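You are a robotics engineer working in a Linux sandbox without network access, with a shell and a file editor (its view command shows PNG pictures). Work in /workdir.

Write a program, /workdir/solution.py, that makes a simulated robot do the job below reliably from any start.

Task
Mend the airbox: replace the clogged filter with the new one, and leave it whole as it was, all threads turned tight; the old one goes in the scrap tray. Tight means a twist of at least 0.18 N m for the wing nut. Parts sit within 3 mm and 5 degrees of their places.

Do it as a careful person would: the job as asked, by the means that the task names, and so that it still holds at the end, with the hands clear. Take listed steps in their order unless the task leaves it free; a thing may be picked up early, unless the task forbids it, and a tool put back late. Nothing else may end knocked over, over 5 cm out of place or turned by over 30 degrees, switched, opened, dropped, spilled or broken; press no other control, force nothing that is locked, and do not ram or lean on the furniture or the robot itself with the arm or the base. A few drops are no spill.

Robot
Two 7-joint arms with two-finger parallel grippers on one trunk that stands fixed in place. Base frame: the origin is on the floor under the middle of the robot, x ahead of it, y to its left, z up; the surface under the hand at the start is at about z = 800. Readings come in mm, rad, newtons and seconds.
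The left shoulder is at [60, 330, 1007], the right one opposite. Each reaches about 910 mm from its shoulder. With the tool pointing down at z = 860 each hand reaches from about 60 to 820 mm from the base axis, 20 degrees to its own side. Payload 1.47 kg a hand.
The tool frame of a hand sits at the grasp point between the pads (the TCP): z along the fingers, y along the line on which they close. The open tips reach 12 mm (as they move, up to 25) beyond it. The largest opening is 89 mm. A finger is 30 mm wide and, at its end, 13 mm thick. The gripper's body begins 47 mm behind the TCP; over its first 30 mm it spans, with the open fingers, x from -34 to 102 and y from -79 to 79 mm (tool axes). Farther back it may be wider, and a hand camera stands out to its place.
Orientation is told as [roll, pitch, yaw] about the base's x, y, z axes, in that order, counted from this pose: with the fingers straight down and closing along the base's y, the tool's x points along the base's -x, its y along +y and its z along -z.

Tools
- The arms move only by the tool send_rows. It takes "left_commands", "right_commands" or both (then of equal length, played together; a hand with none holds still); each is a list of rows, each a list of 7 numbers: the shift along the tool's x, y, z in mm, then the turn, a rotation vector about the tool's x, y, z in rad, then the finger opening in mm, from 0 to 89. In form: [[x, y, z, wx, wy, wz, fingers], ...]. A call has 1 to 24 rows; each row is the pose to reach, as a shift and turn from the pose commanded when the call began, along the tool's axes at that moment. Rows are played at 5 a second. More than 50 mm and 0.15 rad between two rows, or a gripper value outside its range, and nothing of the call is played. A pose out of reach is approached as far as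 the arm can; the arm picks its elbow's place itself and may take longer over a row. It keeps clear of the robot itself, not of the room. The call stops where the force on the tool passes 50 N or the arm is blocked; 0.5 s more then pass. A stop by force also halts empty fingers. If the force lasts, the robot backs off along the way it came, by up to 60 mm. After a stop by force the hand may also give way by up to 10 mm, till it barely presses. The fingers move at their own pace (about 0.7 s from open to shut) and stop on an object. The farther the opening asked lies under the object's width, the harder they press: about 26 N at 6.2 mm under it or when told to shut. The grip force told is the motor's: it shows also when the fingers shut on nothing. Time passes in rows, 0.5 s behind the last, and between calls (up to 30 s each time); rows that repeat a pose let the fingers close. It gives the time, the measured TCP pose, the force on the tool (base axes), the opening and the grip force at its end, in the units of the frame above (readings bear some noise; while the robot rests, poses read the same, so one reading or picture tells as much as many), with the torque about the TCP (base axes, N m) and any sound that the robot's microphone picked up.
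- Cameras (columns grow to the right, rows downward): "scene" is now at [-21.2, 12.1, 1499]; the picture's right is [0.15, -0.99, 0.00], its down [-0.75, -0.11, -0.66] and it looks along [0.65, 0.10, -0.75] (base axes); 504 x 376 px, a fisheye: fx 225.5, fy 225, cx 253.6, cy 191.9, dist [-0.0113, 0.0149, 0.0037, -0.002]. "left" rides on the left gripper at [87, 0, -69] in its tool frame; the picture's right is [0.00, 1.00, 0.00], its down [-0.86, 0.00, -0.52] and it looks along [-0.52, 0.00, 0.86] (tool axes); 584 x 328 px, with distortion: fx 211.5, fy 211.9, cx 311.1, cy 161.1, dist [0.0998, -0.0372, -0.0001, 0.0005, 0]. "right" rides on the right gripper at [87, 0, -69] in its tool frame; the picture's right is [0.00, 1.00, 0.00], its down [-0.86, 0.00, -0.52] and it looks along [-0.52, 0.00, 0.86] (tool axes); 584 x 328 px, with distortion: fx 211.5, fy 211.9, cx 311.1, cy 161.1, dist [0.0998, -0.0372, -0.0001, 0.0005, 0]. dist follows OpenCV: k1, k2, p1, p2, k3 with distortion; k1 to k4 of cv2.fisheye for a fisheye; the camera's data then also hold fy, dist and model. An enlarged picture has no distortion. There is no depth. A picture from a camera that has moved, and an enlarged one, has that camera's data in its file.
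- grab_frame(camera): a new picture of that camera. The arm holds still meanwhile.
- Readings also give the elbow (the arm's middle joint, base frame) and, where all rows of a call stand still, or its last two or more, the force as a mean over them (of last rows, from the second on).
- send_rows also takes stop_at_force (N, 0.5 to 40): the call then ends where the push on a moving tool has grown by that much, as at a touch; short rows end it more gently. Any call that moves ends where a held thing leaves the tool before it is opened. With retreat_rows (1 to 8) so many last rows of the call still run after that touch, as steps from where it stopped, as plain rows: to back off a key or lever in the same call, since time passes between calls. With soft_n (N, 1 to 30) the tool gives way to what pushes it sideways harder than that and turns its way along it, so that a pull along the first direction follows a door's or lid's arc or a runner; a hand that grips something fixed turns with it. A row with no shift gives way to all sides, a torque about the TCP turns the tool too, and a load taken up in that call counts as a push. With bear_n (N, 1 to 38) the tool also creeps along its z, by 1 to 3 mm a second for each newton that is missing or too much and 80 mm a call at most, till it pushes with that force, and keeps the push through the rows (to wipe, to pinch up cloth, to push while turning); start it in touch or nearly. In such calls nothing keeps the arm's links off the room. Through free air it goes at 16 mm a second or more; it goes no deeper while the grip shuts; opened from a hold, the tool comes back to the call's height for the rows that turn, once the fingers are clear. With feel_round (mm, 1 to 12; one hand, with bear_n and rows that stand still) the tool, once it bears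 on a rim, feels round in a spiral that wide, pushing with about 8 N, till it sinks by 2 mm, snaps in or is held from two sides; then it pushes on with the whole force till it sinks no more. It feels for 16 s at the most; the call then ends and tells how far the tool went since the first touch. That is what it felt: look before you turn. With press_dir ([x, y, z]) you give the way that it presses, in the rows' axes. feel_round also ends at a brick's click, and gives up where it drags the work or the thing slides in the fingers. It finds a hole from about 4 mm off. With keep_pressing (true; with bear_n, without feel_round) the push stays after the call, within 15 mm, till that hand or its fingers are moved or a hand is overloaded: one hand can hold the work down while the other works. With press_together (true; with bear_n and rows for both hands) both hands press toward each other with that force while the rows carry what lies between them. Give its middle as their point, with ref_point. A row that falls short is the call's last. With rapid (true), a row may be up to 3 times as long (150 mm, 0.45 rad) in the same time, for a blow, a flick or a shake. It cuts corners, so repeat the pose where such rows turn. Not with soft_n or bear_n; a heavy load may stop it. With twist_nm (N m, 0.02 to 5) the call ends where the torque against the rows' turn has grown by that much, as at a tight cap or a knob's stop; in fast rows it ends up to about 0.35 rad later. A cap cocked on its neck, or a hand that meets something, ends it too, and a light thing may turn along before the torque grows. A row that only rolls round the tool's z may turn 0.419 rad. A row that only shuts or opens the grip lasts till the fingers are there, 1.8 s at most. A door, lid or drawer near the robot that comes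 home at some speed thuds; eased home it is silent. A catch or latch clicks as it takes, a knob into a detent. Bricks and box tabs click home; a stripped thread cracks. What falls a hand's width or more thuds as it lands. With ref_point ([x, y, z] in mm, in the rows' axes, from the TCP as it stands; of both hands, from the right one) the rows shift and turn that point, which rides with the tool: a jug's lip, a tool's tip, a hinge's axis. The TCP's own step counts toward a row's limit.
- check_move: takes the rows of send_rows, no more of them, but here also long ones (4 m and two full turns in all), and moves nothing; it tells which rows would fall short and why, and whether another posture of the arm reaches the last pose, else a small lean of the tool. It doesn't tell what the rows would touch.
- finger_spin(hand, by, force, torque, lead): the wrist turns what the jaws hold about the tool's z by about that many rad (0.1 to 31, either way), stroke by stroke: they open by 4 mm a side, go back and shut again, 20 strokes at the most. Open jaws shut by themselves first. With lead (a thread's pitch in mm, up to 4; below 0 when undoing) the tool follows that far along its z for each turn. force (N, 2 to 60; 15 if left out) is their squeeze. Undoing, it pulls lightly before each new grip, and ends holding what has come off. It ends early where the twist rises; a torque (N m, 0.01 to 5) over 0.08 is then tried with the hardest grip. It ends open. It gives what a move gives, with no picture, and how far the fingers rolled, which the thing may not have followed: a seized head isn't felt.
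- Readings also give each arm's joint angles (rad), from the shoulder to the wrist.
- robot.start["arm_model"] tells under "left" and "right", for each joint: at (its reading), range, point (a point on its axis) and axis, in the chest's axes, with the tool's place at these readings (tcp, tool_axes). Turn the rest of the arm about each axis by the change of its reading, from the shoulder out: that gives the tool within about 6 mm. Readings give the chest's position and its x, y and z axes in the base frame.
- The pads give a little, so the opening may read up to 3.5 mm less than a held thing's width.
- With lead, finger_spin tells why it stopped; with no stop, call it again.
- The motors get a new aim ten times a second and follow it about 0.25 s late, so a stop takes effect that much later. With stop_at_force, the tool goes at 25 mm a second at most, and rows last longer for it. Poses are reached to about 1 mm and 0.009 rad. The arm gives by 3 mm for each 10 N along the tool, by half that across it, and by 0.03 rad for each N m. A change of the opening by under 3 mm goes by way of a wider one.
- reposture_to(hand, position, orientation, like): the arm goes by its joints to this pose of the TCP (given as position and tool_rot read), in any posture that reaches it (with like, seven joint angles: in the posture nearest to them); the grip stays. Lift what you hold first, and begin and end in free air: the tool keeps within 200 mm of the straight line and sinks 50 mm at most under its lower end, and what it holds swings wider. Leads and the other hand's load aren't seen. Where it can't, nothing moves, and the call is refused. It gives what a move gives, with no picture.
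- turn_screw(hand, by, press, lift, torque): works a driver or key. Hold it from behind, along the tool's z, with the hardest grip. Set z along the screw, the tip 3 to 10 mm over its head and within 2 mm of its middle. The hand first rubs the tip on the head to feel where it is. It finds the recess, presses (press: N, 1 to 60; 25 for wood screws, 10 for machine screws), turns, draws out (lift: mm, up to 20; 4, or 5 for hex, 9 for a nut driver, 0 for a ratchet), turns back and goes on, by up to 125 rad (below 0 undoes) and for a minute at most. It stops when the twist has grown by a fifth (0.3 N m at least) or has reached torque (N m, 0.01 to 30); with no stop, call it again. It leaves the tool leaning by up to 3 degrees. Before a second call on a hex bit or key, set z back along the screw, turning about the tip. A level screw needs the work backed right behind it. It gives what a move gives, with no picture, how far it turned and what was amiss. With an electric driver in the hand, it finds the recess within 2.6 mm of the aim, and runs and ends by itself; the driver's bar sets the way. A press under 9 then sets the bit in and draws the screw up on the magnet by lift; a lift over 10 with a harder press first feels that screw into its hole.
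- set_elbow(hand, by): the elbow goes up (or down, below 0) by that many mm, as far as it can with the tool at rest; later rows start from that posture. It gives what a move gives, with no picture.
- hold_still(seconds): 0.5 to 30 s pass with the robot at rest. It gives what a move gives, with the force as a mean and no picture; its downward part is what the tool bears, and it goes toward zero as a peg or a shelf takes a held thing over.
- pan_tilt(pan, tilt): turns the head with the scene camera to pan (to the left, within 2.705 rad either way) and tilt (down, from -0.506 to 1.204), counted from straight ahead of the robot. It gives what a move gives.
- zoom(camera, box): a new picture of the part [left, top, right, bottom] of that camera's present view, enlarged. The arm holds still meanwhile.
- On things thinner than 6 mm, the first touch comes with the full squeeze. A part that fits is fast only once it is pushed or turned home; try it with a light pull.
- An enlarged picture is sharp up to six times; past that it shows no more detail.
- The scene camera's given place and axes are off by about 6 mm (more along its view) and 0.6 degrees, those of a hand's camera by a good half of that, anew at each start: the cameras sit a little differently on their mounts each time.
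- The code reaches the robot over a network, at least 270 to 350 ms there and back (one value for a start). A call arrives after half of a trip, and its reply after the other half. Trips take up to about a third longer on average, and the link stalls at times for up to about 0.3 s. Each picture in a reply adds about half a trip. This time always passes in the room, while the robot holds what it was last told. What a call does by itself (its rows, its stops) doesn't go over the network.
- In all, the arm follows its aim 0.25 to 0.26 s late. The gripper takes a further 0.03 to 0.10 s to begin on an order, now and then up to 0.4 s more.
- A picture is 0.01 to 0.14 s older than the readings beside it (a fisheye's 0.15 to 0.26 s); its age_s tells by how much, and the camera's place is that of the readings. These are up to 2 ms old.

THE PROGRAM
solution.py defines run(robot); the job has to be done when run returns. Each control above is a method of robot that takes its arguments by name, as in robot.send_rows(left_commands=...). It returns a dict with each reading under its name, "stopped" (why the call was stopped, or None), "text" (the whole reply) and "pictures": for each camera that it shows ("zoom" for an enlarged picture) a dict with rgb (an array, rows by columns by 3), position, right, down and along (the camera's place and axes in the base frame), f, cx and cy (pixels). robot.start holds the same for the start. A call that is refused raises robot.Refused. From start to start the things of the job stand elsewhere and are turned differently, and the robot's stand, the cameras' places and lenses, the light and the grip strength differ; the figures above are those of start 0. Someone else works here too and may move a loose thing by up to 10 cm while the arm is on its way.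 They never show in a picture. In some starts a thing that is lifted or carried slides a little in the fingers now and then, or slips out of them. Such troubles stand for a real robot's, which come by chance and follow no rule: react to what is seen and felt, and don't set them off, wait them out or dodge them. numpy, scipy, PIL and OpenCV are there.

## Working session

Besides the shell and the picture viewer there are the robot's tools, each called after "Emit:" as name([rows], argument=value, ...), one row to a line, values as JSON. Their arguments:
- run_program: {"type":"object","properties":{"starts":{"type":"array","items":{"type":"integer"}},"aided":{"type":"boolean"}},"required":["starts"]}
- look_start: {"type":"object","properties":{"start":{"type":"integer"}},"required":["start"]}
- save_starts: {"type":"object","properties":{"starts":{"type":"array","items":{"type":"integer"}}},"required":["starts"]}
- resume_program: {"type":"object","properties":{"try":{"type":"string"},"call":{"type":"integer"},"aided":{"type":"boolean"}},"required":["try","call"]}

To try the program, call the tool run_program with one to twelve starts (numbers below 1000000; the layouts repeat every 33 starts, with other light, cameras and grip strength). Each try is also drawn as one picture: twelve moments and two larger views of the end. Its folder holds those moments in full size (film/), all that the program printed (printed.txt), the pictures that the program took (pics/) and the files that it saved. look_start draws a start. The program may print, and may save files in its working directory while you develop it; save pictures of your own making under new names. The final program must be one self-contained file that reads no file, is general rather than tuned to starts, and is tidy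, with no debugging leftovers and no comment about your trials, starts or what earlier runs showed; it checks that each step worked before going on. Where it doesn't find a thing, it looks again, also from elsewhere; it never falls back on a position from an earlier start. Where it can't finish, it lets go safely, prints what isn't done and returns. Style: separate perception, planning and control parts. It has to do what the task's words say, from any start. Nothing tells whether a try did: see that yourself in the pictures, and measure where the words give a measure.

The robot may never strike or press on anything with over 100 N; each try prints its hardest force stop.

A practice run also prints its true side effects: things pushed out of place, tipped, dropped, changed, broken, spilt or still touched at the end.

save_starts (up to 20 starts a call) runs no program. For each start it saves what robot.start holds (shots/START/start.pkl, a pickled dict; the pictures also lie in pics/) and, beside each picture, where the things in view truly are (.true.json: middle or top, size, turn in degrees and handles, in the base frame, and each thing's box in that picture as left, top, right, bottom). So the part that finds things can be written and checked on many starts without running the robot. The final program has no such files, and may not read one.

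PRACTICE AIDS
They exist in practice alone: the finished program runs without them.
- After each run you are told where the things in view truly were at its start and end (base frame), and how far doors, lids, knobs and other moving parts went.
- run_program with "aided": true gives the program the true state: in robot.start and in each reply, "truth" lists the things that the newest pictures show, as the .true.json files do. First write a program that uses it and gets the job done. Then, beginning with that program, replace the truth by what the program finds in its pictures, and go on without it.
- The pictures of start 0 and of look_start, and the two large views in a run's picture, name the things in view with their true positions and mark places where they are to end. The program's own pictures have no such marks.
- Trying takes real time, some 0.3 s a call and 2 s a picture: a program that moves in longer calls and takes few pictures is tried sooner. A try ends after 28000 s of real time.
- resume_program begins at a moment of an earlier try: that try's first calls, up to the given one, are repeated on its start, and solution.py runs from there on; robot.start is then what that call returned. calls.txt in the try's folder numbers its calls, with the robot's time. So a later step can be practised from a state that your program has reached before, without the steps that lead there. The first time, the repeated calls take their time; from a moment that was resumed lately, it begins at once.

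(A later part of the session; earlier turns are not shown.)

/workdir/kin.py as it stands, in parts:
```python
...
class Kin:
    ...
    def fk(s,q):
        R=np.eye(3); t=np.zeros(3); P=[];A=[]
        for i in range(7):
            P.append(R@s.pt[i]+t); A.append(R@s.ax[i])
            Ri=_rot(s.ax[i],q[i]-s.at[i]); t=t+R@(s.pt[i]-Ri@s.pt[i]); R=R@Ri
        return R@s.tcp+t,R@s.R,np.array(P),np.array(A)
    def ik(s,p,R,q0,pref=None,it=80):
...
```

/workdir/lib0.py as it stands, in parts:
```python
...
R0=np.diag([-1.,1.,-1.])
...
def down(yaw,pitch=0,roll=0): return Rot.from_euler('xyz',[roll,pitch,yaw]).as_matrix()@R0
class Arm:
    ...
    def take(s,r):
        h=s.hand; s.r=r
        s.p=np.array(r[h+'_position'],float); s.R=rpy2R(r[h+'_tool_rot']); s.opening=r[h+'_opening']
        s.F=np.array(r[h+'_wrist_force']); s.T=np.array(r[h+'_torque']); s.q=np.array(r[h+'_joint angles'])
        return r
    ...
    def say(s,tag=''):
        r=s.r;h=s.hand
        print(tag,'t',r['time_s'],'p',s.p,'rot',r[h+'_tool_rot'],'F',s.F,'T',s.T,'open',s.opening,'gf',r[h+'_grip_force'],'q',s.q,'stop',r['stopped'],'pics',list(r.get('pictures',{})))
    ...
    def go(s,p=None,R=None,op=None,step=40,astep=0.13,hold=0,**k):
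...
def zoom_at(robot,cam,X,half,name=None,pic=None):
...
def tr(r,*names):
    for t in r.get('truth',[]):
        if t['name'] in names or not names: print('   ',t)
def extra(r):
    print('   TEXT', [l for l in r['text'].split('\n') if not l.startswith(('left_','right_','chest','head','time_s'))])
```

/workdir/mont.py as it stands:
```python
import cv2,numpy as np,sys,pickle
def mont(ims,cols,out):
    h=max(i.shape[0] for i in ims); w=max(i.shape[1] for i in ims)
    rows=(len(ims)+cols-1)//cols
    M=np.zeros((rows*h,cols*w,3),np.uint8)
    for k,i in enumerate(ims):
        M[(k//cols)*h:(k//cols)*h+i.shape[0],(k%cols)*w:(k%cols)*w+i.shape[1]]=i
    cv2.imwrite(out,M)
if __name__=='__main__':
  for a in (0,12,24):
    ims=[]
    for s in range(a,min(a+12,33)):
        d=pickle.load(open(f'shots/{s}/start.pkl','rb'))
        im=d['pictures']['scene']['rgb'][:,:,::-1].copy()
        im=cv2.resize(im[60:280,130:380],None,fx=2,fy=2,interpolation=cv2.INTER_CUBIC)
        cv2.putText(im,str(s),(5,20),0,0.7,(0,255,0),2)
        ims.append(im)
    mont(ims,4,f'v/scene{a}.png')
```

```bash
cd /workdir; cat > exp.py <<'E'
import time
np.set_printoptions(precision=3,suppress=True,linewidth=200)
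def R2rpy(R): return Rot.from_matrix(R@R0).as_euler('xyz')
def run(robot):
    a=Arm(robot,'left')
    K=Kin(robot.start['arm_model']['left'],np.array(robot.start['chest position']))
    c=np.array([650.5,127.3,917])
    p=np.array([c[0],c[1],1000]); R=down(np.radians(135-90+180))
    R=down(np.radians(45+15+75))
    q,e=K.ik(p,R,[0.3,0.5,0,1.5,0,1.0,0]); print(q,e)
    r=a.take(robot.reposture_to(hand='left',position=list(p),orientation=list(R2rpy(R)),like=list(q))); a.say('rep'); extra(r)
    a.cp=p.copy(); a.cR=R.copy()
    a.go([c[0],c[1],935],op=46,hold=1); a.say('down')
    # first stroke: a quarter turn
    r=a.rows([[0,0,0,0,0,0,31]]+[[0,0,-0.25*k/8,0,0,-np.pi/2*k/8,31] for k in range(1,9)]); a.say('loosen')
    r=a.rows([[0,0,0,0,0,0,45]]+[[0,0,0,0,0,np.pi*k/8,45] for k in range(1,9)]); a.say('back')
    for i in range(30):
        t0=time.time()
        rows=[[0,0,0,0,0,0,31]]+[[0,0,-0.5*k/8-2*min(1,k/6),0,0,-np.pi*k/8,31] for k in range(1,9)]
        r=a.rows(rows+rows[-1:]*2); a.say('turned'); extra(r); F=a.F[2]
        tr(r,'wing nut')
        if F>-2:
            r=a.rows([[0,0,-3,0,0,0,31]]*3); a.say('pull'); F=a.F[2]; tr(r,'wing nut')
            if F>-2: break
            a.rows([[0,0,3,0,0,0,31]])
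        rows=[[0,0,0,0,0,0,45]]+[[0,0,2,0,0,np.pi*k/8,45] for k in range(1,9)]
        r=a.rows(rows); a.say('back')
    zoom_at(robot,'left',c,50,'a2')
    a.go(a.cp+[0,0,25]); a.say('up'); tr(a.r)
    zoom_at(robot,'left',c,50,'a3')
    a.go(hold=1)
E
cat lib0.py kin.py exp.py > solution.py
```

```text
(no output)
```

Emit:
run_program(starts=[0], aided=true)

```text
start 0: the program crashed; ended at 16 s after 8 calls; force stops 0; side effects: af nut is still touched; picture: runs/010_start0/film.png
truly, at the start (base frame, mm): new filter middle [788.0, 101.0, 829.0], turned -101.0 degrees; grey airbox cover middle [651.0, 127.0, 870.0], turned -135.0 degrees; wing nut middle [651.0, 127.0, 917.0], turned -135.0 degrees; scrap tray top [528.0, -10.0, 804.0], turned -137.0 degrees; scrap tray middle [528.0, -10.0, 815.0], turned -137.0 degrees
truly, at the end (base frame, mm): new filter middle [788.0, 101.0, 829.0], turned -101.0 degrees; grey airbox cover middle [651.0, 127.0, 870.0], turned -135.0 degrees; wing nut middle [651.0, 127.0, 918.0], turned 135.0 degrees; scrap tray top [528.0, -10.0, 804.0], turned -137.0 degrees; scrap tray middle [528.0, -10.0, 815.0], turned -137.0 degrees; bolt dish middle [972.0, 95.0, 821.0], turned -135.0 degrees; cover bolt middle [921.0, -133.0, 938.0], turned -135.0 degrees; cover bolt middle [820.0, -226.0, 938.0], turned -135.0 degrees; gear selector star middle [864.0, -214.0, 913.0], turned to 0.0 degrees (shut 0.0, open 216.0); spanner middle [683.0, -279.0, 803.0], turned -43.0 degrees
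truly, parts that move: gear selector star turns from 0 (shut) to 216 (open) degrees: 0 at the start, 0 to 0 on the way, 0 at the end
[ 0.331  0.552  0.     1.192 -0.     1.397 -0.454] 2.0177941359448474e-06
rep t 3.3 p [650.8 126.4 998.8] rot [0.001, 0.0, 2.359] F [ 0.1 -0.4  0.1] T [0.03 0.02 0.01] open 88.9 gf 0.1 q [ 0.356  0.55  -0.038  1.194  0.021  1.398 -0.463] stop None pics []
   TEXT []
down t 4.7 p [649.4 124.  935.1] rot [0.001, -0.001, 2.359] F [ 0.  -0.8 -0.2] T [ 0.01  0.04 -0.06] open 45.8 gf 0.1 q [ 0.358  0.56  -0.033  1.361  0.019  1.222 -0.459] stop None pics []
loosen t 7.5 p [651.2 127.4 936.6] rot [0.0, 0.005, -2.351] F [1.5 1.7 2.3] T [-0.02 -0.07 -0.03] open 37.0 gf 19.6 q [ 0.532  0.574 -0.279  1.36   0.154  1.227  1.033] stop None pics []
back t 10.3 p [652.1 125.4 937.2] rot [-0.003, -0.003, 0.784] F [-0.6 -0.1  0.6] T [0.02 0.04 0.05] open 44.3 gf 0.0 q [ 0.138  0.576  0.272  1.354 -0.159  1.229 -1.939] stop None pics []
turned t 13.5 p [649.9 126.2 937. ] rot [0.002, -0.003, -2.35] F [ 2.5  0.  -0.4] T [ 0.03  0.03 -0.03] open 36.9 gf 15.1 q [ 0.492  0.567 -0.223  1.363  0.129  1.225  1.047] stop None pics []
   TEXT ["left joints allow a turn about the tool's z of: [4.363, -2.269]"]
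    {'name': 'wing nut', 'centre': [651.0, 127.0, 918.0], 'size': [37.0, 15.0, 18.0], 'yaw': 135.0, 'tilt': 0, 'foot_top_z': [909.0, 927.0]}
pull t 14.9 p [650.  126.2 937.1] rot [0.0, -0.004, -2.355] F [ 1.3 -0.6 -7.1] T [-0.01 -0.03  0.02] open 36.9 gf 15.7 q [ 0.49   0.567 -0.222  1.36   0.129  1.229  1.045] stop None pics []
    {'name': 'wing nut', 'centre': [651.0, 127.0, 918.0], 'size': [37.0, 15.0, 18.0], 'yaw': 135.0, 'tilt': 0, 'foot_top_z': [909.0, 927.0]}
Traceback (most recent call last):
  File "solution.py", line 124, in run
    r=a.rows(rows); a.say('back')
  File "solution.py", line 20, in rows
    r=s.robot.send_rows(**{s.hand+'_commands':[list(map(float,x)) for x in rows]},**k)
Refused: row 2 steps farther than a row can; nothing moved
```

```bash
cd /workdir; cat runs/010_start0/printed.txt | sed 's/stop None pics \[\]//; s/.size.: \[37.0, 15.0, 18.0\],//' | grep -v 'TEXT ..left joints'
```

```text
[ 0.331  0.552  0.     1.192 -0.     1.397 -0.454] 2.0177941359448474e-06
rep t 3.3 p [650.8 126.4 998.8] rot [0.001, 0.0, 2.359] F [ 0.1 -0.4  0.1] T [0.03 0.02 0.01] open 88.9 gf 0.1 q [ 0.356  0.55  -0.038  1.194  0.021  1.398 -0.463] 
   TEXT []
down t 4.7 p [649.4 124.  935.1] rot [0.001, -0.001, 2.359] F [ 0.  -0.8 -0.2] T [ 0.01  0.04 -0.06] open 45.8 gf 0.1 q [ 0.358  0.56  -0.033  1.361  0.019  1.222 -0.459] 
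loosen t 7.5 p [651.2 127.4 936.6] rot [0.0, 0.005, -2.351] F [1.5 1.7 2.3] T [-0.02 -0.07 -0.03] open 37.0 gf 19.6 q [ 0.532  0.574 -0.279  1.36   0.154  1.227  1.033] 
back t 10.3 p [652.1 125.4 937.2] rot [-0.003, -0.003, 0.784] F [-0.6 -0.1  0.6] T [0.02 0.04 0.05] open 44.3 gf 0.0 q [ 0.138  0.576  0.272  1.354 -0.159  1.229 -1.939] 
turned t 13.5 p [649.9 126.2 937. ] rot [0.002, -0.003, -2.35] F [ 2.5  0.  -0.4] T [ 0.03  0.03 -0.03] open 36.9 gf 15.1 q [ 0.492  0.567 -0.223  1.363  0.129  1.225  1.047] 
    {'name': 'wing nut', 'centre': [651.0, 127.0, 918.0],  'yaw': 135.0, 'tilt': 0, 'foot_top_z': [909.0, 927.0]}
pull t 14.9 p [650.  126.2 937.1] rot [0.0, -0.004, -2.355] F [ 1.3 -0.6 -7.1] T [-0.01 -0.03  0.02] open 36.9 gf 15.7 q [ 0.49   0.567 -0.222  1.36   0.129  1.229  1.045] 
    {'name': 'wing nut', 'centre': [651.0, 127.0, 918.0],  'yaw': 135.0, 'tilt': 0, 'foot_top_z': [909.0, 927.0]}
Traceback (most recent call last):
  File "solution.py", line 124, in run
    r=a.rows(rows); a.say('back')
  File "solution.py", line 20, in rows
    r=s.robot.send_rows(**{s.hand+'_commands':[list(map(float,x)) for x in rows]},**k)
Refused: row 2 steps farther than a row can; nothing moved
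```

```bash
cd /workdir; python3 - <<'E'
s=open('exp.py').read()
a=s.index("    for i in range(30)"); b=s.index("    zoom_at(robot,'left',c,50,'a2')")
s=s[:a]+'''    for i in range(30):
        rows=[[0,0,0,0,0,0,25]]+[[0,0,-0.5*k/8,0,0,-np.pi*k/8,25] for k in range(1,9)]
        r=a.rows(rows+[[0,0,-3.5,0,0,-np.pi,25]]*3); a.say('turned'); extra(r); F=a.F[2]; print('   fk',K.fk(a.q)[0],'cmd',a.cp)
        tr(r,'wing nut')
        if F>-2.5:
            r=a.rows([[0,0,-3,0,0,0,25]]*3); a.say('pull'); F=a.F[2]; tr(r,'wing nut')
            if F>-2.5: break
            a.rows([[0,0,3,0,0,0,25]])
        rows=[[0,0,3,0,0,0,25],[0,0,3,0,0,0,45]]+[[0,0,3,0,0,np.pi*k/8,45] for k in range(1,9)]
        r=a.rows(rows); a.say('back'); print('   fk',K.fk(a.q)[0],'cmd',a.cp)
'''+s[b:]
open('exp.py','w').write(s)
E
cat lib0.py kin.py exp.py > solution.py
```

```text
(no output)
```

Emit:
run_program(starts=[0], aided=true)

```text
start 0: the program ran to its end; ended at 94 s after 36 calls; force stops 0; side effects: af nut is still touched; picture: runs/011_start0/film.png
truly, at the start (base frame, mm): new filter middle [788.0, 101.0, 829.0], turned -101.0 degrees; grey airbox cover middle [651.0, 127.0, 870.0], turned -135.0 degrees; wing nut middle [651.0, 127.0, 917.0], turned -135.0 degrees; scrap tray top [528.0, -10.0, 804.0], turned -137.0 degrees; scrap tray middle [528.0, -10.0, 815.0], turned -137.0 degrees
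truly, at the end (base frame, mm): new filter middle [788.0, 101.0, 829.0], turned -101.0 degrees; grey airbox cover middle [651.0, 127.0, 870.0], turned -135.0 degrees; wing nut middle [651.0, 127.0, 953.0], turned -45.0 degrees; scrap tray top [528.0, -10.0, 804.0], turned -137.0 degrees; scrap tray middle [528.0, -10.0, 815.0], turned -137.0 degrees; bolt dish middle [972.0, 95.0, 821.0], turned -135.0 degrees; cover bolt middle [921.0, -133.0, 938.0], turned -135.0 degrees; cover bolt middle [820.0, -226.0, 938.0], turned -135.0 degrees; gear selector star middle [864.0, -214.0, 913.0], turned to 0.0 degrees (shut 0.0, open 216.0); spanner middle [683.0, -279.0, 803.0], turned -43.0 degrees
truly, parts that move: gear selector star turns from 0 (shut) to 216 (open) degrees: 0 at the start, 0 to 0 on the way, 0 at the end
urned t 88.2 p [651.4 128.2 943.9] rot [0.003, -0.002, -2.353] F [1.1 0.2 1. ] T [-0.03  0.01 -0.03] open 36.7 gf 25.8 q [ 0.476  0.562 -0.208  1.349  0.12   1.241  1.051] stop None pics []
   TEXT ["left joints allow a turn about the tool's z of: [4.363, -2.269]"]
   fk [650.087 129.233 943.939] cmd [650.5  127.3  944.25]
    {'name': 'wing nut', 'centre': [650.0, 128.0, 925.0], 'size': [37.0, 15.0, 18.0], 'yaw': -44.0, 'tilt': 0, 'foot_top_z': [916.0, 934.0]}
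pull t 89.6 p [651.4 128.2 945.8] rot [0.003, -0.002, -2.353] F [-0.9 -1.2  0.2] T [ 0.04 -0.06  0.01] open 36.7 gf 26.1 q [ 0.476  0.56  -0.208  1.344  0.12   1.248  1.051] stop None pics []
    {'name': 'wing nut', 'centre': [650.0, 128.0, 927.0], 'size': [37.0, 15.0, 18.0], 'yaw': -45.0, 'tilt': 0, 'foot_top_z': [918.0, 936.0]}
up t 91.6 p [650.6 128.1 971.8] rot [0.003, -0.002, -2.353] F [-1.1 -0.3 -0.4] T [-0.01  0.   -0.01] open 36.7 gf 26.5 q [ 0.473  0.557 -0.208  1.276  0.117  1.318  1.054] stop None pics []
    {'name': 'new filter', 'centre': [788.0, 101.0, 829.0], 'size': [56.0, 56.0, 58.0], 'yaw': -101.0, 'tilt': 0, 'foot_top_z': [800.0, 858.0]}
    {'name': 'grey airbox cover', 'centre': [651.0, 127.0, 870.0], 'size': [84.0, 84.0, 77.0], 'yaw': -135.0, 'tilt': 0, 'foot_top_z': [831.0, 908.0]}
    {'name': 'wing nut', 'centre': [651.0, 127.0, 953.0], 'size': [37.0, 15.0, 18.0], 'yaw': -45.0, 'tilt': 0, 'foot_top_z': [944.0, 962.0]}
    {'name': 'scrap tray', 'top': [528.0, -10.0, 804.0], 'size': [138.0, 118.0], 'yaw': -137.0}
    {'name': 'scrap tray', 'centre': [528.0, -10.0, 815.0], 'size': [150.0, 130.0, 30.0], 'yaw': -137.0, 'tilt': 0, 'foot_top_z': [800.0, 830.0]}
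    {'name': 'bolt dish', 'centre': [972.0, 95.0, 821.0], 'size': [150.0, 146.0, 42.0], 'yaw': -135.0, 'tilt': 0, 'foot_top_z': [800.0, 842.0]}
    {'name': 'cover bolt', 'centre': [921.0, -133.0, 938.0], 'size': [12.0, 11.0, 31.0], 'yaw': -135.0, 'tilt': 0, 'foot_top_z': [923.0, 954.0]}
    {'name': 'cover bolt', 'centre': [820.0, -226.0, 938.0], 'size': [12.0, 11.0, 31.0], 'yaw': -135.0, 'tilt': 0, 'foot_top_z': [923.0, 954.0]}
    {'name': 'gear selector star', 'centre': [864.0, -214.0, 913.0], 'handles': [[864.0, -214.0, 915.0]], 'moves': 'turns', 'axis': [0.0, 0.0, 1.0], 'pivot': [864.0, -214.0, 901.0], 'now': 0.0, 'shut_open': [0.0, 216.0]}
    {'name': 'spanner', 'centre': [683.0, -279.0, 803.0], 'size': [141.0, 23.0, 7.0], 'yaw': -43.0, 'tilt': 1, 'foot_top_z': [799.0, 808.0], 'handles': [[683.0, -280.0, 803.0]]}
```

```bash
cd /workdir; cat runs/011_start0/printed.txt | sed 's/stop None pics \[\]//; s/.size.: \[37.0, 15.0, 18.0\],//; s/ q \[.*//; s/.name.: .wing nut.,//' | grep -v 'TEXT ..left joints'
```

```text
[ 0.331  0.552  0.     1.192 -0.     1.397 -0.454] 2.0177941359448474e-06
rep t 3.1 p [651.2 125.7 999.5] rot [0.005, 0.0, 2.354] F [ 0.1 -0.5  0. ] T [0.04 0.01 0.01] open 88.9 gf 0.1
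   TEXT []
down t 4.5 p [649.2 124.1 935.3] rot [0.003, 0.0, 2.354] F [ 0.  -0.8 -0.7] T [ 0.01  0.04 -0.06] open 45.8 gf 0.1
loosen t 7.3 p [651.1 127.3 937.1] rot [0.004, 0.002, -2.353] F [0.8 2.2 3.9] T [ 0.05  0.   -0.02] open 37.0 gf 19.5
back t 10.7 p [651.6 126.1 937.1] rot [-0.001, 0.002, 0.786] F [-0.7  0.   0.8] T [0.01 0.04 0.05] open 44.3 gf 0.0
turned t 14.1 p [650.  126.3 937.4] rot [0.004, -0.005, -2.359] F [ 1.5 -2.3 -1.5] T [-0.02  0.    0.  ] open 36.9 gf 25.2
   fk [649.619 127.575 937.516] cmd [650.5  127.3  938.75]
    { 'centre': [651.0, 127.0, 918.0],  'yaw': 135.0, 'tilt': 0, 'foot_top_z': [909.0, 927.0]}
pull t 15.5 p [650.  126.3 937.4] rot [0.004, -0.005, -2.359] F [ 2.7 -3.  -6.6] T [-0.02 -0.1   0.  ] open 36.9 gf 25.8
    { 'centre': [651.0, 127.0, 918.0],  'yaw': 135.0, 'tilt': 0, 'foot_top_z': [909.0, 927.0]}
back t 19.5 p [652.1 127.3 934.9] rot [0.004, 0.0, 0.784] F [ 0.5  0.1 -0.4] T [-0.01  0.04  0.  ] open 45.6 gf 0.2
   fk [650.124 129.274 936.019] cmd [650.5  127.3  935.75]
turned t 22.9 p [650.5 127.4 936.3] rot [0.003, -0.001, -2.352] F [ 6.3 -3.  -3.5] T [ 0.03 -0.06  0.  ] open 37.0 gf 25.8
   fk [649.452 127.632 937.643] cmd [650.5  127.3  939.25]
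    { 'centre': [651.0, 127.0, 918.0],  'yaw': -45.0, 'tilt': 0, 'foot_top_z': [909.0, 927.0]}
back t 25.9 p [650.2 127.7 936.4] rot [-0.001, -0.003, 0.779] F [ 0.3 -0.2 -1. ] T [ 0.01 -0.03  0.  ] open 45.0 gf 0.0
   fk [649.271 127.918 938.055] cmd [650.5  127.3  936.25]
turned t 29.3 p [649.7 127.7 936.4] rot [0.001, -0.001, -2.357] F [-0.4  2.3 -3.7] T [-0.05 -0.07  0.04] open 36.5 gf 25.9
   fk [650.308 127.47  938.143] cmd [650.5  127.3  939.75]
    { 'centre': [651.0, 127.0, 919.0],  'yaw': 136.0, 'tilt': 0, 'foot_top_z': [910.0, 928.0]}
back t 32.2 p [649.7 128.2 936.2] rot [0.001, -0.003, 0.784] F [1.  0.4 0. ] T [ 0.02  0.01 -0.01] open 45.2 gf 0.0
   fk [650.025 128.887 937.351] cmd [650.5  127.3  936.75]
turned t 35.6 p [649.2 126.5 937.5] rot [0.001, -0.004, -2.359] F [-1.2 -3.3 -4.7] T [-0.08 -0.03  0.02] open 36.6 gf 26.0
   fk [649.471 127.413 939.716] cmd [650.5  127.3  940.25]
    { 'centre': [651.0, 127.0, 919.0],  'yaw': -45.0, 'tilt': 0, 'foot_top_z': [910.0, 928.0]}
back t 38.6 p [650.9 127.9 938.4] rot [0.001, -0.004, 0.78] F [ 0.3 -0.1  0.5] T [0.04 0.01 0.01] open 45.3 gf 0.1
   fk [650.076 127.363 938.038] cmd [650.5  127.3  937.25]
turned t 42.2 p [650.5 127.2 938.7] rot [-0.001, -0.003, -2.355] F [ 0.   2.2 -2.8] T [-0.02 -0.02  0.03] open 36.5 gf 26.3
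   fk [649.924 127.415 939.325] cmd [650.5  127.3  940.75]
    { 'centre': [651.0, 127.0, 920.0],  'yaw': 136.0, 'tilt': 0, 'foot_top_z': [911.0, 929.0]}
back t 45.2 p [650.7 127.3 937.2] rot [-0.003, -0.001, 0.784] F [ 0.7 -0.5  0.6] T [-0.02 -0.01 -0.01] open 45.6 gf 0.0
   fk [650.405 127.779 938.441] cmd [650.5  127.3  937.75]
turned t 48.6 p [650.2 127.9 938.2] rot [0.0, -0.002, -2.353] F [ 3.4 -2.1 -4.3] T [ 0.01 -0.07 -0.05] open 36.7 gf 25.6
   fk [649.414 127.233 939.423] cmd [650.5  127.3  941.25]
    { 'centre': [651.0, 127.0, 920.0],  'yaw': -44.0, 'tilt': 0, 'foot_top_z': [911.0, 929.0]}
back t 51.6 p [650.1 126.4 938.3] rot [-0.001, -0.001, 0.782] F [-0.1 -0.6 -0.5] T [-0.03  0.    0.02] open 45.2 gf 0.1
   fk [649.386 125.896 939.73 ] cmd [650.5  127.3  938.25]
turned t 55.0 p [650.4 127.4 939.3] rot [0.005, 0.003, -2.352] F [ 4.8 -1.7 -4.1] T [-0.04 -0.07  0.02] open 36.9 gf 25.2
   fk [650.293 128.173 940.443] cmd [650.5  127.3  941.75]
    { 'centre': [651.0, 127.0, 921.0],  'yaw': 136.0, 'tilt': 0, 'foot_top_z': [912.0, 930.0]}
back t 58.0 p [650.  126.  939.8] rot [-0.002, -0.004, 0.78] F [-0.7  0.1  0.1] T [ 0.03 -0.01 -0.01] open 45.4 gf 0.0
   fk [649.561 126.968 939.704] cmd [650.5  127.3  938.75]
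turned t 61.3 p [651.6 126.6 939.2] rot [0.002, -0.003, -2.356] F [ 2.2 -0.4 -3.4] T [ 0.   -0.06  0.03] open 37.0 gf 26.4
   fk [649.357 127.485 939.797] cmd [650.5  127.3  942.25]
    { 'centre': [651.0, 127.0, 921.0],  'yaw': -44.0, 'tilt': 0, 'foot_top_z': [912.0, 930.0]}
back t 64.5 p [650.6 126.6 938.5] rot [0.003, -0.002, 0.783] F [-0.3  0.8 -0.6] T [0.03 0.   0.01] open 45.2 gf 0.0
   fk [650.435 127.893 939.547] cmd [650.5  127.3  939.25]
turned t 68.0 p [650.9 128.1 939.9] rot [0.003, -0.002, -2.357] F [ 1.1 -2.1 -4.1] T [-0.03 -0.01 -0.04] open 36.8 gf 25.5
   fk [649.766 127.864 941.024] cmd [650.5  127.3  942.75]
    { 'centre': [651.0, 127.0, 922.0],  'yaw': 136.0, 'tilt': 0, 'foot_top_z': [913.0, 931.0]}
back t 70.9 p [650.5 128.  939.5] rot [-0.006, -0.001, 0.784] F [ 0.6 -0.4 -0.9] T [-0.01 -0.02 -0.01] open 45.1 gf 0.1
   fk [648.771 126.503 939.533] cmd [650.5  127.3  939.75]
turned t 74.3 p [651.4 128.5 940. ] rot [0.001, -0.003, -2.355] F [-1.2  2.3 -5.3] T [-0.01 -0.09  0.01] open 36.9 gf 25.3
   fk [649.906 127.692 940.436] cmd [650.5  127.3  943.25]
    { 'centre': [651.0, 127.0, 922.0],  'yaw': -44.0, 'tilt': 0, 'foot_top_z': [913.0, 931.0]}
back t 77.8 p [651.6 127.2 939.9] rot [-0.003, -0.003, 0.786] F [ 0.2  1.2 -0.5] T [ 0.02  0.04 -0.01] open 45.3 gf 0.0
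   fk [649.946 128.384 939.701] cmd [650.5  127.3  940.25]
turned t 81.6 p [649.4 126.5 940.4] rot [0.001, -0.006, -2.359] F [ 2.4 -3.6 -7.2] T [-0.08 -0.04 -0.03] open 36.5 gf 25.8
   fk [649.037 127.026 941.003] cmd [650.5  127.3  943.75]
    { 'centre': [651.0, 127.0, 923.0],  'yaw': 135.0, 'tilt': 0, 'foot_top_z': [914.0, 932.0]}
back t 84.8 p [649.6 128.3 941.3] rot [0.001, -0.001, 0.785] F [ 0.4  0.1 -0.2] T [ 0.02  0.01 -0.01] open 45.2 gf 0.1
   fk [649.505 128.2   942.161] cmd [650.5  127.3  940.75]
turned t 88.2 p [651.4 128.2 943.9] rot [0.003, -0.002, -2.353] F [1.1 0.2 1. ] T [-0.03  0.01 -0.03] open 36.7 gf 25.8
   fk [650.087 129.233 943.939] cmd [650.5  127.3  944.25]
    { 'centre': [650.0, 128.0, 925.0],  'yaw': -44.0, 'tilt': 0, 'foot_top_z': [916.0, 934.0]}
pull t 89.6 p [651.4 128.2 945.8] rot [0.003, -0.002, -2.353] F [-0.9 -1.2  0.2] T [ 0.04 -0.06  0.01] open 36.7 gf 26.1
    { 'centre': [650.0, 128.0, 927.0],  'yaw': -45.0, 'tilt': 0, 'foot_top_z': [918.0, 936.0]}
up t 91.6 p [650.6 128.1 971.8] rot [0.003, -0.002, -2.353] F [-1.1 -0.3 -0.4] T [-0.01  0.   -0.01] open 36.7 gf 26.5
    {'name': 'new filter', 'centre': [788.0, 101.0, 829.0], 'size': [56.0, 56.0, 58.0], 'yaw': -101.0, 'tilt': 0, 'foot_top_z': [800.0, 858.0]}
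    {'name': 'grey airbox cover', 'centre': [651.0, 127.0, 870.0], 'size': [84.0, 84.0, 77.0], 'yaw': -135.0, 'tilt': 0, 'foot_top_z': [831.0, 908.0]}
    { 'centre': [651.0, 127.0, 953.0],  'yaw': -45.0, 'tilt': 0, 'foot_top_z': [944.0, 962.0]}
    {'name': 'scrap tray', 'top': [528.0, -10.0, 804.0], 'size': [138.0, 118.0], 'yaw': -137.0}
    {'name': 'scrap tray', 'centre': [528.0, -10.0, 815.0], 'size': [150.0, 130.0, 30.0], 'yaw': -137.0, 'tilt': 0, 'foot_top_z': [800.0, 830.0]}
    {'name': 'bolt dish', 'centre': [972.0, 95.0, 821.0], 'size': [150.0, 146.0, 42.0], 'yaw': -135.0, 'tilt': 0, 'foot_top_z': [800.0, 842.0]}
    {'name': 'cover bolt', 'centre': [921.0, -133.0, 938.0], 'size': [12.0, 11.0, 31.0], 'yaw': -135.0, 'tilt': 0, 'foot_top_z': [923.0, 954.0]}
    {'name': 'cover bolt', 'centre': [820.0, -226.0, 938.0], 'size': [12.0, 11.0, 31.0], 'yaw': -135.0, 'tilt': 0, 'foot_top_z': [923.0, 954.0]}
    {'name': 'gear selector star', 'centre': [864.0, -214.0, 913.0], 'handles': [[864.0, -214.0, 915.0]], 'moves': 'turns', 'axis': [0.0, 0.0, 1.0], 'pivot': [864.0, -214.0, 901.0], 'now': 0.0, 'shut_open': [0.0, 216.0]}
    {'name': 'spanner', 'centre': [683.0, -279.0, 803.0], 'size': [141.0, 23.0, 7.0], 'yaw': -43.0, 'tilt': 1, 'foot_top_z': [799.0, 808.0], 'handles': [[683.0, -280.0, 803.0]]}
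```

```bash
cd /workdir; cat > exp.py <<'E'
np.set_printoptions(precision=3,suppress=True,linewidth=200)
def R2rpy(R): return Rot.from_matrix(R@R0).as_euler('xyz')
def run(robot):
    a=Arm(robot,'left'); a.open=25
    c=np.array([650.5,127.3,917]); a.cp=np.array([650.5,127.3,972.25]); a.cR=down(np.radians(225))
    spot=np.array([580,95.]);
    spot=c[:2]+(-75)*np.array([.707,-.707])+95*np.array([.707,.707])
    a.go([*spot,972],down(np.radians(200))); a.go([*spot,850]); a.say('low'); tr(a.r,'wing nut')
    a.go([*spot,815],stop_at_force=3,step=3); a.say('touch'); extra(a.r); tr(a.r,'wing nut')
    a.go(op=50,hold=1); a.go(a.cp+[0,0,40]); tr(a.r,'wing nut')
    zoom_at(robot,'left',[*spot,810],40,'n0')
    a.go([*spot,970]); a.go([c[0],c[1],970],down(np.radians(160))); 
    zoom_at(robot,'left',c,40,'c0')
    a.go([c[0],c[1],918],op=60,hold=1); a.say('at cover')
    a.go(op=25,hold=1); a.say('grip')
    zoom_at(robot,'left',c-[0,0,10],60,'c1')
    for k in range(4):
        a.go(a.cp+[0,0,8],hold=2); a.say('lift'); tr(a.r,'grey airbox cover')
    a.go(a.cp+[0,0,80],hold=2); a.say('lift'); tr(a.r)
    zoom_at(robot,'scene',c-[0,0,10],30,'s0')
    zoom_at(robot,'right',c-[0,0,10],40,'r0')
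    a.go(hold=1)
E
cat lib0.py kin.py exp.py > solution.py
```

```text
(no output)
```

Emit:
resume_program(try="011_start0", call=36, aided=true)

```text
start 0: the program ran to its end; ended at 121 s after 25 calls; force stops 0; side effects: af nut on the floor; af cover is still touched; picture: runs/012_start0/film.png
truly, at the start (base frame, mm): new filter middle [788.0, 101.0, 829.0], turned -101.0 degrees; grey airbox cover middle [651.0, 127.0, 870.0], turned -135.0 degrees; wing nut middle [651.0, 127.0, 917.0], turned -135.0 degrees; scrap tray top [528.0, -10.0, 804.0], turned -137.0 degrees; scrap tray middle [528.0, -10.0, 815.0], turned -137.0 degrees
truly, at the end (base frame, mm): new filter middle [788.0, 101.0, 829.0], turned -101.0 degrees; grey airbox cover middle [654.0, 126.0, 980.0], turned -135.0 degrees; clogged filter middle [651.0, 127.0, 859.0], turned -135.0 degrees; scrap tray top [528.0, -10.0, 804.0], turned -137.0 degrees; scrap tray middle [528.0, -10.0, 815.0], turned -137.0 degrees; cover bolt middle [921.0, -133.0, 938.0], turned -135.0 degrees; bolt dish middle [972.0, 95.0, 821.0], turned -135.0 degrees; cover bolt middle [820.0, -226.0, 938.0], turned -135.0 degrees; gear selector star middle [864.0, -214.0, 913.0], turned to 0.0 degrees (shut 0.0, open 216.0)
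truly, parts that move: gear selector star turns from 0 (shut) to 216 (open) degrees: 0 at the start, 0 to 0 on the way, 0 at the end
1, 2.788] F [-0.7 -1.4 -0.9] T [-0.03  0.01  0.  ] open 36.9 gf 25.4 q [ 0.356  0.555 -0.037  1.375  0.021  1.213 -0.035] stop None pics []
    {'name': 'grey airbox cover', 'centre': [651.0, 128.0, 885.0], 'size': [84.0, 84.0, 77.0], 'yaw': -135.0, 'tilt': 0, 'foot_top_z': [846.0, 923.0]}
lift t 114.4 p [650.1 128.1 942.9] rot [0.001, -0.001, 2.788] F [ 0.5  0.3 -1.1] T [0.02 0.04 0.01] open 36.9 gf 26.1 q [ 0.356  0.555 -0.037  1.353  0.021  1.236 -0.035] stop None pics []
    {'name': 'grey airbox cover', 'centre': [651.0, 128.0, 893.0], 'size': [84.0, 84.0, 77.0], 'yaw': -135.0, 'tilt': 0, 'foot_top_z': [854.0, 932.0]}
lift t 115.8 p [649.  127.  949.6] rot [0.001, -0.001, 2.788] F [-0.7  0.5 -0.8] T [ 0.02 -0.02 -0.02] open 36.9 gf 26.0 q [ 0.358  0.55  -0.035  1.337  0.019  1.257 -0.031] stop None pics []
    {'name': 'grey airbox cover', 'centre': [651.0, 126.0, 901.0], 'size': [84.0, 84.0, 77.0], 'yaw': -135.0, 'tilt': 0, 'foot_top_z': [863.0, 940.0]}
lift t 117.6 p [ 652.4  125.6 1028.7] rot [0.001, -0.001, 2.788] F [-0.4 -0.2 -1.1] T [ 0.03 -0.02  0.02] open 36.9 gf 25.6 q [ 0.349  0.576 -0.031  1.07   0.017  1.497 -0.031] stop None pics []
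    {'name': 'new filter', 'centre': [788.0, 101.0, 829.0], 'size': [56.0, 56.0, 58.0], 'yaw': -101.0, 'tilt': 0, 'foot_top_z': [800.0, 858.0]}
    {'name': 'grey airbox cover', 'centre': [654.0, 126.0, 980.0], 'size': [84.0, 84.0, 77.0], 'yaw': -135.0, 'tilt': 0, 'foot_top_z': [941.0, 1018.0]}
    {'name': 'wing nut', 'centre': [518.0, 935.0, 6.0], 'size': [37.0, 15.0, 18.0], 'yaw': 23.0, 'tilt': 122, 'foot_top_z': [-5.0, 17.0]}
    {'name': 'scrap tray', 'top': [528.0, -10.0, 804.0], 'size': [138.0, 118.0], 'yaw': -137.0}
    {'name': 'scrap tray', 'centre': [528.0, -10.0, 815.0], 'size': [150.0, 130.0, 30.0], 'yaw': -137.0, 'tilt': 0, 'foot_top_z': [800.0, 830.0]}
    {'name': 'cover bolt', 'centre': [921.0, -133.0, 938.0], 'size': [12.0, 11.0, 31.0], 'yaw': -135.0, 'tilt': 0, 'foot_top_z': [923.0, 954.0]}
    {'name': 'bolt dish', 'centre': [972.0, 95.0, 821.0], 'size': [150.0, 146.0, 42.0], 'yaw': -135.0, 'tilt': 0, 'foot_top_z': [800.0, 842.0]}
    {'name': 'cover bolt', 'centre': [820.0, -226.0, 938.0], 'size': [12.0, 11.0, 31.0], 'yaw': -135.0, 'tilt': 0, 'foot_top_z': [923.0, 954.0]}
    {'name': 'gear selector star', 'centre': [864.0, -214.0, 913.0], 'handles': [[864.0, -214.0, 915.0]], 'moves': 'turns', 'axis': [0.0, 0.0, 1.0], 'pivot': [864.0, -214.0, 901.0], 'now': 0.0, 'shut_open': [0.0, 216.0]}
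```

```bash
cd /workdir; cat > pr.sh <<'E'
cat runs/$1*/printed.txt | sed 's/stop None pics \[\]//; s/.size.: \[[^]]*\],//; s/ q \[[^]]*\]//; s/.name.: //' | grep -v 'TEXT ..left joints' | grep -v -E 'spanner|cover bolt|bolt dish|gear selector'
E
bash pr.sh 012; python3 -c "
from mont import *
d='runs/012_start0/'
mont([cv2.imread(d+n+'.png') for n in ['n0','c0','c1_full','c1','r0','s0']],3,'v/m.png')"
```

```text
low t 94.3 p [665.2 245.4 851.3] rot [0.003, 0.003, -2.792] F [ 0.8  0.3 -0.4] T [-0.01  0.01  0.01] open 36.9 gf 26.1 
    {'wing nut', 'centre': [664.0, 246.0, 832.0],  'yaw': -67.0, 'tilt': 0, 'foot_top_z': [823.0, 841.0]}
touch t 97.1 p [664.9 247.2 826. ] rot [0.002, -0.001, -2.792] F [ 0.4 -0.8  0.7] T [-0.01  0.02 -0.02] open 25.0 gf 0.0 stop stopped in row 10 (left hand): the force on the tool changed by as much as was asked; the commanded pose now lies on the row's line, as far along as the tool got pics []
    {'wing nut', 'centre': [493.0, 747.0, 26.0],  'yaw': 100.0, 'tilt': 156, 'foot_top_z': [11.0, 41.0]}
    {'wing nut', 'centre': [518.0, 935.0, 6.0],  'yaw': 23.0, 'tilt': 122, 'foot_top_z': [-5.0, 17.0]}
at cover t 107.7 p [649.6 128.7 918.5] rot [0.001, 0.001, 2.788] F [ 0.8 -0.6 -0.4] T [0.05 0.02 0.  ] open 60.5 gf 0.1 
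grip t 109.3 p [649.5 129.8 918.9] rot [0.003, 0.0, 2.787] F [ 0.  -2.7  1. ] T [-0.06 -0.01  0.02] open 36.9 gf 25.7 
lift t 111.6 p [649.8 129.1 925. ] rot [0.003, -0.004, 2.79] F [-1.9 -2.6 -1.9] T [-0.04  0.04  0.01] open 36.9 gf 26.0 
    {'grey airbox cover', 'centre': [651.0, 128.0, 876.0],  'yaw': -135.0, 'tilt': 0, 'foot_top_z': [838.0, 915.0]}
lift t 113.0 p [648.7 128.6 933.4] rot [0.002, -0.001, 2.788] F [-0.7 -1.4 -0.9] T [-0.03  0.01  0.  ] open 36.9 gf 25.4 
    {'grey airbox cover', 'centre': [651.0, 128.0, 885.0],  'yaw': -135.0, 'tilt': 0, 'foot_top_z': [846.0, 923.0]}
lift t 114.4 p [650.1 128.1 942.9] rot [0.001, -0.001, 2.788] F [ 0.5  0.3 -1.1] T [0.02 0.04 0.01] open 36.9 gf 26.1 
    {'grey airbox cover', 'centre': [651.0, 128.0, 893.0],  'yaw': -135.0, 'tilt': 0, 'foot_top_z': [854.0, 932.0]}
lift t 115.8 p [649.  127.  949.6] rot [0.001, -0.001, 2.788] F [-0.7  0.5 -0.8] T [ 0.02 -0.02 -0.02] open 36.9 gf 26.0 
    {'grey airbox cover', 'centre': [651.0, 126.0, 901.0],  'yaw': -135.0, 'tilt': 0, 'foot_top_z': [863.0, 940.0]}
lift t 117.6 p [ 652.4  125.6 1028.7] rot [0.001, -0.001, 2.788] F [-0.4 -0.2 -1.1] T [ 0.03 -0.02  0.02] open 36.9 gf 25.6 
    {'new filter', 'centre': [788.0, 101.0, 829.0],  'yaw': -101.0, 'tilt': 0, 'foot_top_z': [800.0, 858.0]}
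    {'grey airbox cover', 'centre': [654.0, 126.0, 980.0],  'yaw': -135.0, 'tilt': 0, 'foot_top_z': [941.0, 1018.0]}
    {'wing nut', 'centre': [518.0, 935.0, 6.0],  'yaw': 23.0, 'tilt': 122, 'foot_top_z': [-5.0, 17.0]}
    {'scrap tray', 'top': [528.0, -10.0, 804.0],  'yaw': -137.0}
    {'scrap tray', 'centre': [528.0, -10.0, 815.0],  'yaw': -137.0, 'tilt': 0, 'foot_top_z': [800.0, 830.0]}
```

View /workdir/v/m.png

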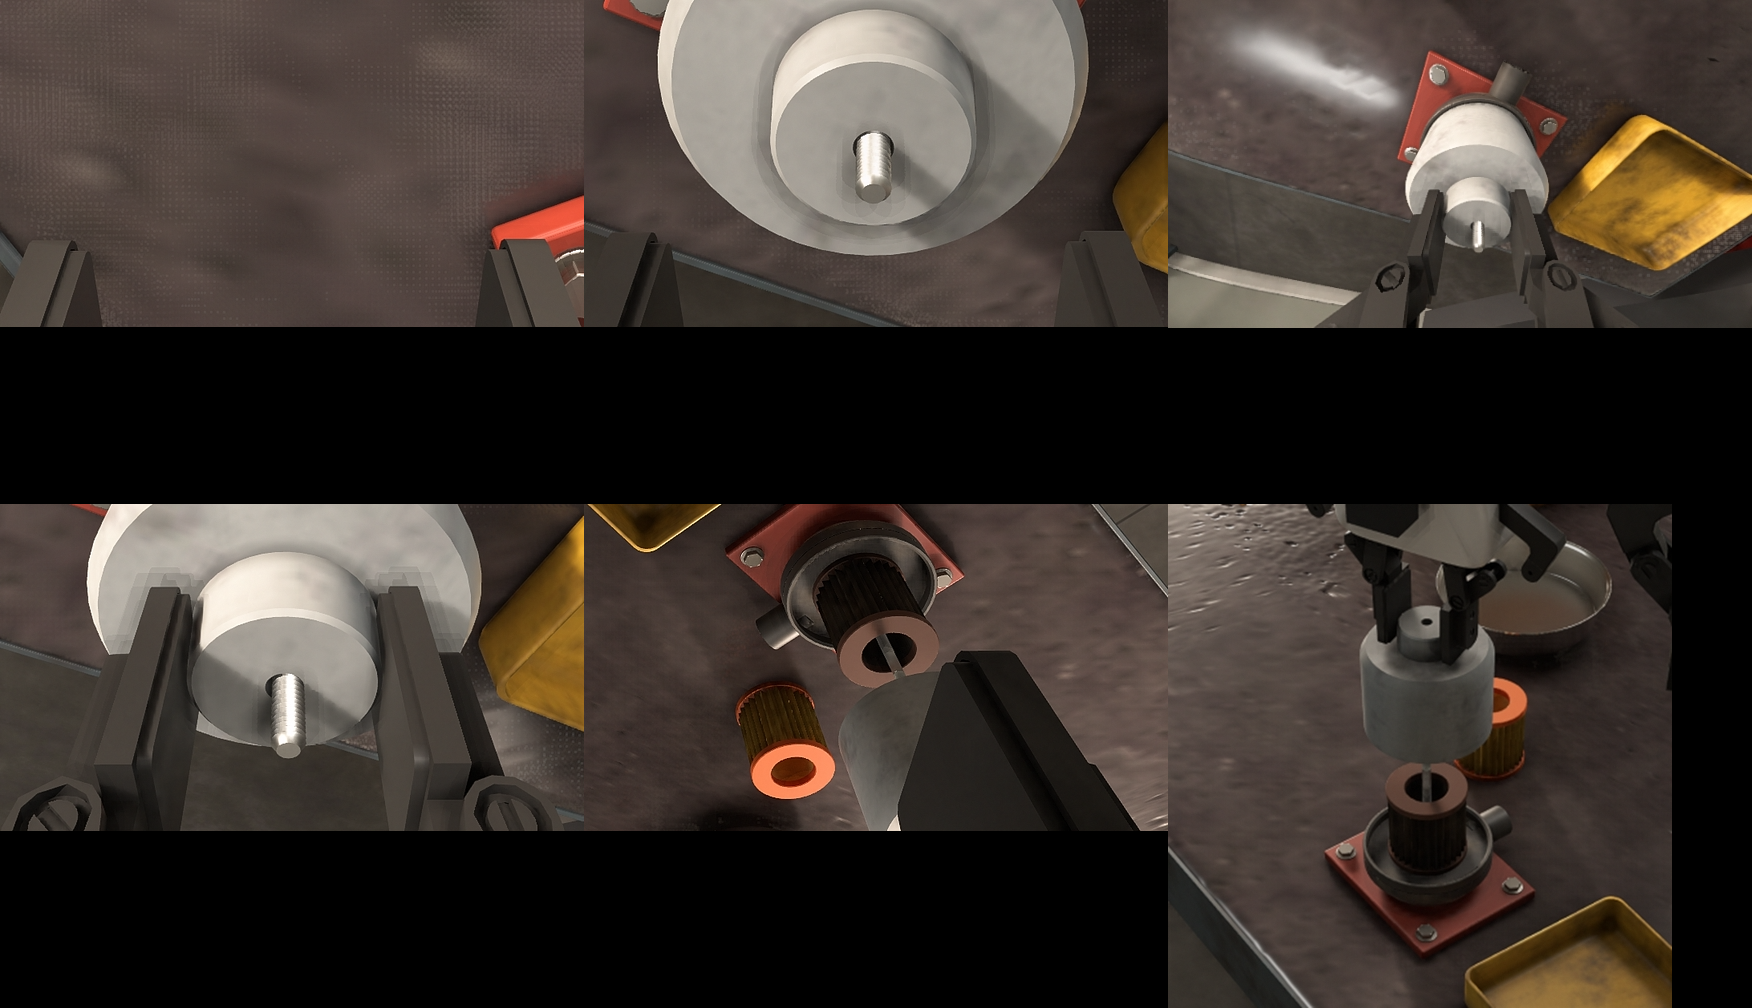

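```bash
cd /workdir; tail -2 runs/012_start0/calls.txt; cat > exp.py <<'E'
np.set_printoptions(precision=3,suppress=True,linewidth=200)
def R2rpy(R): return Rot.from_matrix(R@R0).as_euler('xyz')
def rep(robot,a,p,R,like=None):
    k={} if like is None else dict(like=like)
    a.take(robot.reposture_to(hand=a.hand,position=[float(x) for x in p],orientation=[float(x) for x in R2rpy(R)],**k)); a.cp=np.array(p,float); a.cR=R.copy(); a.say('rep')
def run(robot):
    a=Arm(robot,'left'); a.open=25; b=Arm(robot,'right')
    c=np.array([650.5,127.3,917]); a.cp=np.array([650.5,127.3,1030]); a.cR=down(np.radians(160))
    Rk=a.cR.copy()
    b.go([400,-220,1150])
    a.go([560,200,1130])
    R=Rot.from_euler('x',-1.2).as_matrix()@Rk
    a.go([560,160,1150],R); a.say('tilted'); tr(a.r,'grey airbox cover')
    Rb=Rot.from_euler('x',1.3).as_matrix()@down(-np.pi/2)
    try:
        rep(robot,b,[560,-120,1010],Rb)
    except robot.Refused as e: print(e)
    X=a.p+a.R[:,2]*40
    zoom_at(robot,'right',X,50,'u0')
    try:
        b.go([560,-120,980],Rot.from_euler('x',1.7).as_matrix()@down(-np.pi/2)); b.say('b'); extra(b.r)
        zoom_at(robot,'right',X,40,'u1')
    except robot.Refused as e: print(e)
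    b.go([500,-250,1100])
    a.go([600,200,1030],Rk)
    spot=np.array([680,245.])
    a.go([*spot,1000]); a.go([*spot,900]); a.go([*spot,870],stop_at_force=3,step=3); a.say('touch'); tr(a.r,'grey airbox cover')
    a.go(op=60,hold=1); a.go(a.cp+[0,0,100],op=80);  tr(a.r,'grey airbox cover')
    a.go([c[0],c[1],980]); zoom_at(robot,'left',c-[0,0,40],60,'o0')
    a.go([c[0],c[1],890]); a.say('at old'); a.go(op=45,hold=1); a.say('grip')
    zoom_at(robot,'left',c-[0,0,30],80,'o1')
    for k in range(3):
        a.go(a.cp+[0,0,5],hold=2); a.say('lift'); tr(a.r,'clogged filter')
    a.go(a.cp+[0,0,100]);  tr(a.r,'clogged filter')
    a.go([528,-10,1000]); a.go([528,-10,875]); a.go([528,-10,850],stop_at_force=3,step=3); a.say('touch'); tr(a.r,'clogged filter')
    a.go(op=80,hold=1); a.go(a.cp+[0,0,130]);  tr(a.r,'clogged filter')
    a.go([c[0],c[1],960]); zoom_at(robot,'left',c-[0,0,70],60,'b0')
    a.go([c[0]+60,c[1]-20,900],down(np.radians(160),0.3)); a.say('side'); extra(a.r); zoom_at(robot,'left',c-[0,0,70],70,'b1')
    zoom_at(robot,'scene',c-[0,0,70],25,'s0')
    a.go([c[0],c[1],980],Rk)
E
cat lib0.py kin.py exp.py > solution.py
```

```text
60 119.3 s zoom
61 120.7 s send_rows
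```

Emit:
resume_program(try="012_start0", call=61, aided=true)

```text
start 0: the program ran to its end; ended at 176 s after 41 calls; force stops 0; side effects: none; picture: runs/013_start0/film.png
truly, at the start (base frame, mm): new filter middle [788.0, 101.0, 829.0], turned -101.0 degrees; grey airbox cover middle [651.0, 127.0, 870.0], turned -135.0 degrees; wing nut middle [651.0, 127.0, 917.0], turned -135.0 degrees; scrap tray top [528.0, -10.0, 804.0], turned -137.0 degrees; scrap tray middle [528.0, -10.0, 815.0], turned -137.0 degrees
truly, at the end (base frame, mm): new filter middle [788.0, 101.0, 829.0], turned -101.0 degrees; grey airbox cover middle [681.0, 246.0, 838.0], turned -135.0 degrees; clogged filter middle [527.0, -11.0, 833.0], turned -135.0 degrees; scrap tray top [528.0, -10.0, 804.0], turned -137.0 degrees; scrap tray middle [528.0, -10.0, 815.0], turned -137.0 degrees; spanner middle [651.0, -311.0, 804.0], turned -43.0 degrees; spanner middle [683.0, -279.0, 803.0], turned -43.0 degrees; bolt dish middle [972.0, 95.0, 821.0], turned -135.0 degrees; cover bolt middle [921.0, -133.0, 938.0], turned -135.0 degrees; oil filler cap middle [845.0, -357.0, 915.0], turned -135.0 degrees
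truly, parts that move: gear selector star turns from 0 (shut) to 216 (open) degrees: 0 at the start, 0 to 0 on the way, 0 at the end; main shaft turns from 0 (shut) to 360 (open) degrees: 0 at the start, 0 to 0 on the way, 0 at the end; crankshaft turns from 0 (shut) to 360 (open) degrees: 0 at the start, 0 to 0 on the way, 0 at the end
': -135.0, 'tilt': 0, 'foot_top_z': [800.0, 877.0]}
at old t 149.4 p [651.7 127.  890.6] rot [-0.001, 0.0, 2.791] F [-0.4 -0.5  0.2] T [ 0.01 -0.01 -0.02] open 80.0 gf 0.1 q [ 0.396  0.597 -0.089  1.436  0.054  1.112 -0.052] stop None pics []
grip t 151.0 p [649.8 127.6 889.7] rot [0.0, 0.0, 2.791] F [-0.2  0.2  1. ] T [-0.02 -0.01 -0.01] open 55.2 gf 25.2 q [ 0.396  0.593 -0.089  1.443  0.056  1.107 -0.052] stop None pics []
lift t 154.1 p [649.9 125.8 895.6] rot [-0.001, 0.0, 2.791] F [-0.7 -0.3  0.2] T [-0.02  0.01 -0.03] open 55.2 gf 24.9 q [ 0.398  0.59  -0.089  1.435  0.054  1.121 -0.049] stop None pics []
    {'name': 'clogged filter', 'centre': [651.0, 127.0, 864.0], 'size': [56.0, 56.0, 58.0], 'yaw': -135.0, 'tilt': 0, 'foot_top_z': [835.0, 893.0]}
lift t 155.5 p [649.6 127.1 901.7] rot [-0.001, 0.0, 2.791] F [ 0.2  0.3 -1.3] T [ 0.    0.03 -0.01] open 55.2 gf 24.9 q [ 0.398  0.585 -0.089  1.424  0.052  1.134 -0.049] stop None pics []
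    {'name': 'clogged filter', 'centre': [651.0, 127.0, 870.0], 'size': [56.0, 56.0, 58.0], 'yaw': -135.0, 'tilt': 0, 'foot_top_z': [841.0, 899.0]}
lift t 156.8 p [650.1 125.9 905.6] rot [-0.001, 0.0, 2.791] F [-0.4  0.2 -1.1] T [ 0.01  0.01 -0.01] open 55.2 gf 24.6 q [ 0.398  0.583 -0.089  1.417  0.052  1.145 -0.047] stop None pics []
    {'name': 'clogged filter', 'centre': [650.0, 126.0, 874.0], 'size': [56.0, 56.0, 58.0], 'yaw': -135.0, 'tilt': 0, 'foot_top_z': [845.0, 903.0]}
    {'name': 'clogged filter', 'centre': [649.0, 127.0, 973.0], 'size': [56.0, 56.0, 58.0], 'yaw': -135.0, 'tilt': 0, 'foot_top_z': [944.0, 1003.0]}
touch t 164.8 p [527.  -10.5 863.6] rot [0.0, 0.0, 2.791] F [-0.6  0.3 -0.3] T [-0.03 -0.04  0.  ] open 55.2 gf 24.5 q [ 0.653  0.463 -0.026  1.724  0.014  0.955  0.271] stop stopped in row 6 (left hand): the force on the tool changed by as much as was asked; the commanded pose now lies on the row's line, as far along as the tool got pics []
    {'name': 'clogged filter', 'centre': [527.0, -11.0, 833.0], 'size': [56.0, 56.0, 58.0], 'yaw': -135.0, 'tilt': 0, 'foot_top_z': [804.0, 862.0]}
    {'name': 'clogged filter', 'centre': [527.0, -11.0, 833.0], 'size': [56.0, 56.0, 58.0], 'yaw': -135.0, 'tilt': 0, 'foot_top_z': [804.0, 862.0]}
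side t 172.8 p [711.3 106.8 901.8] rot [-0.003, 0.296, 2.793] F [ 0.3 -0.7  0.6] T [-0.01 -0.04 -0.03] open 79.6 gf 0.0 q [ 0.387  0.599 -0.077  1.496  0.068  0.752 -0.061] stop None pics []
   TEXT ["left joints allow a turn about the tool's z of: [3.491, -3.491]"]
```

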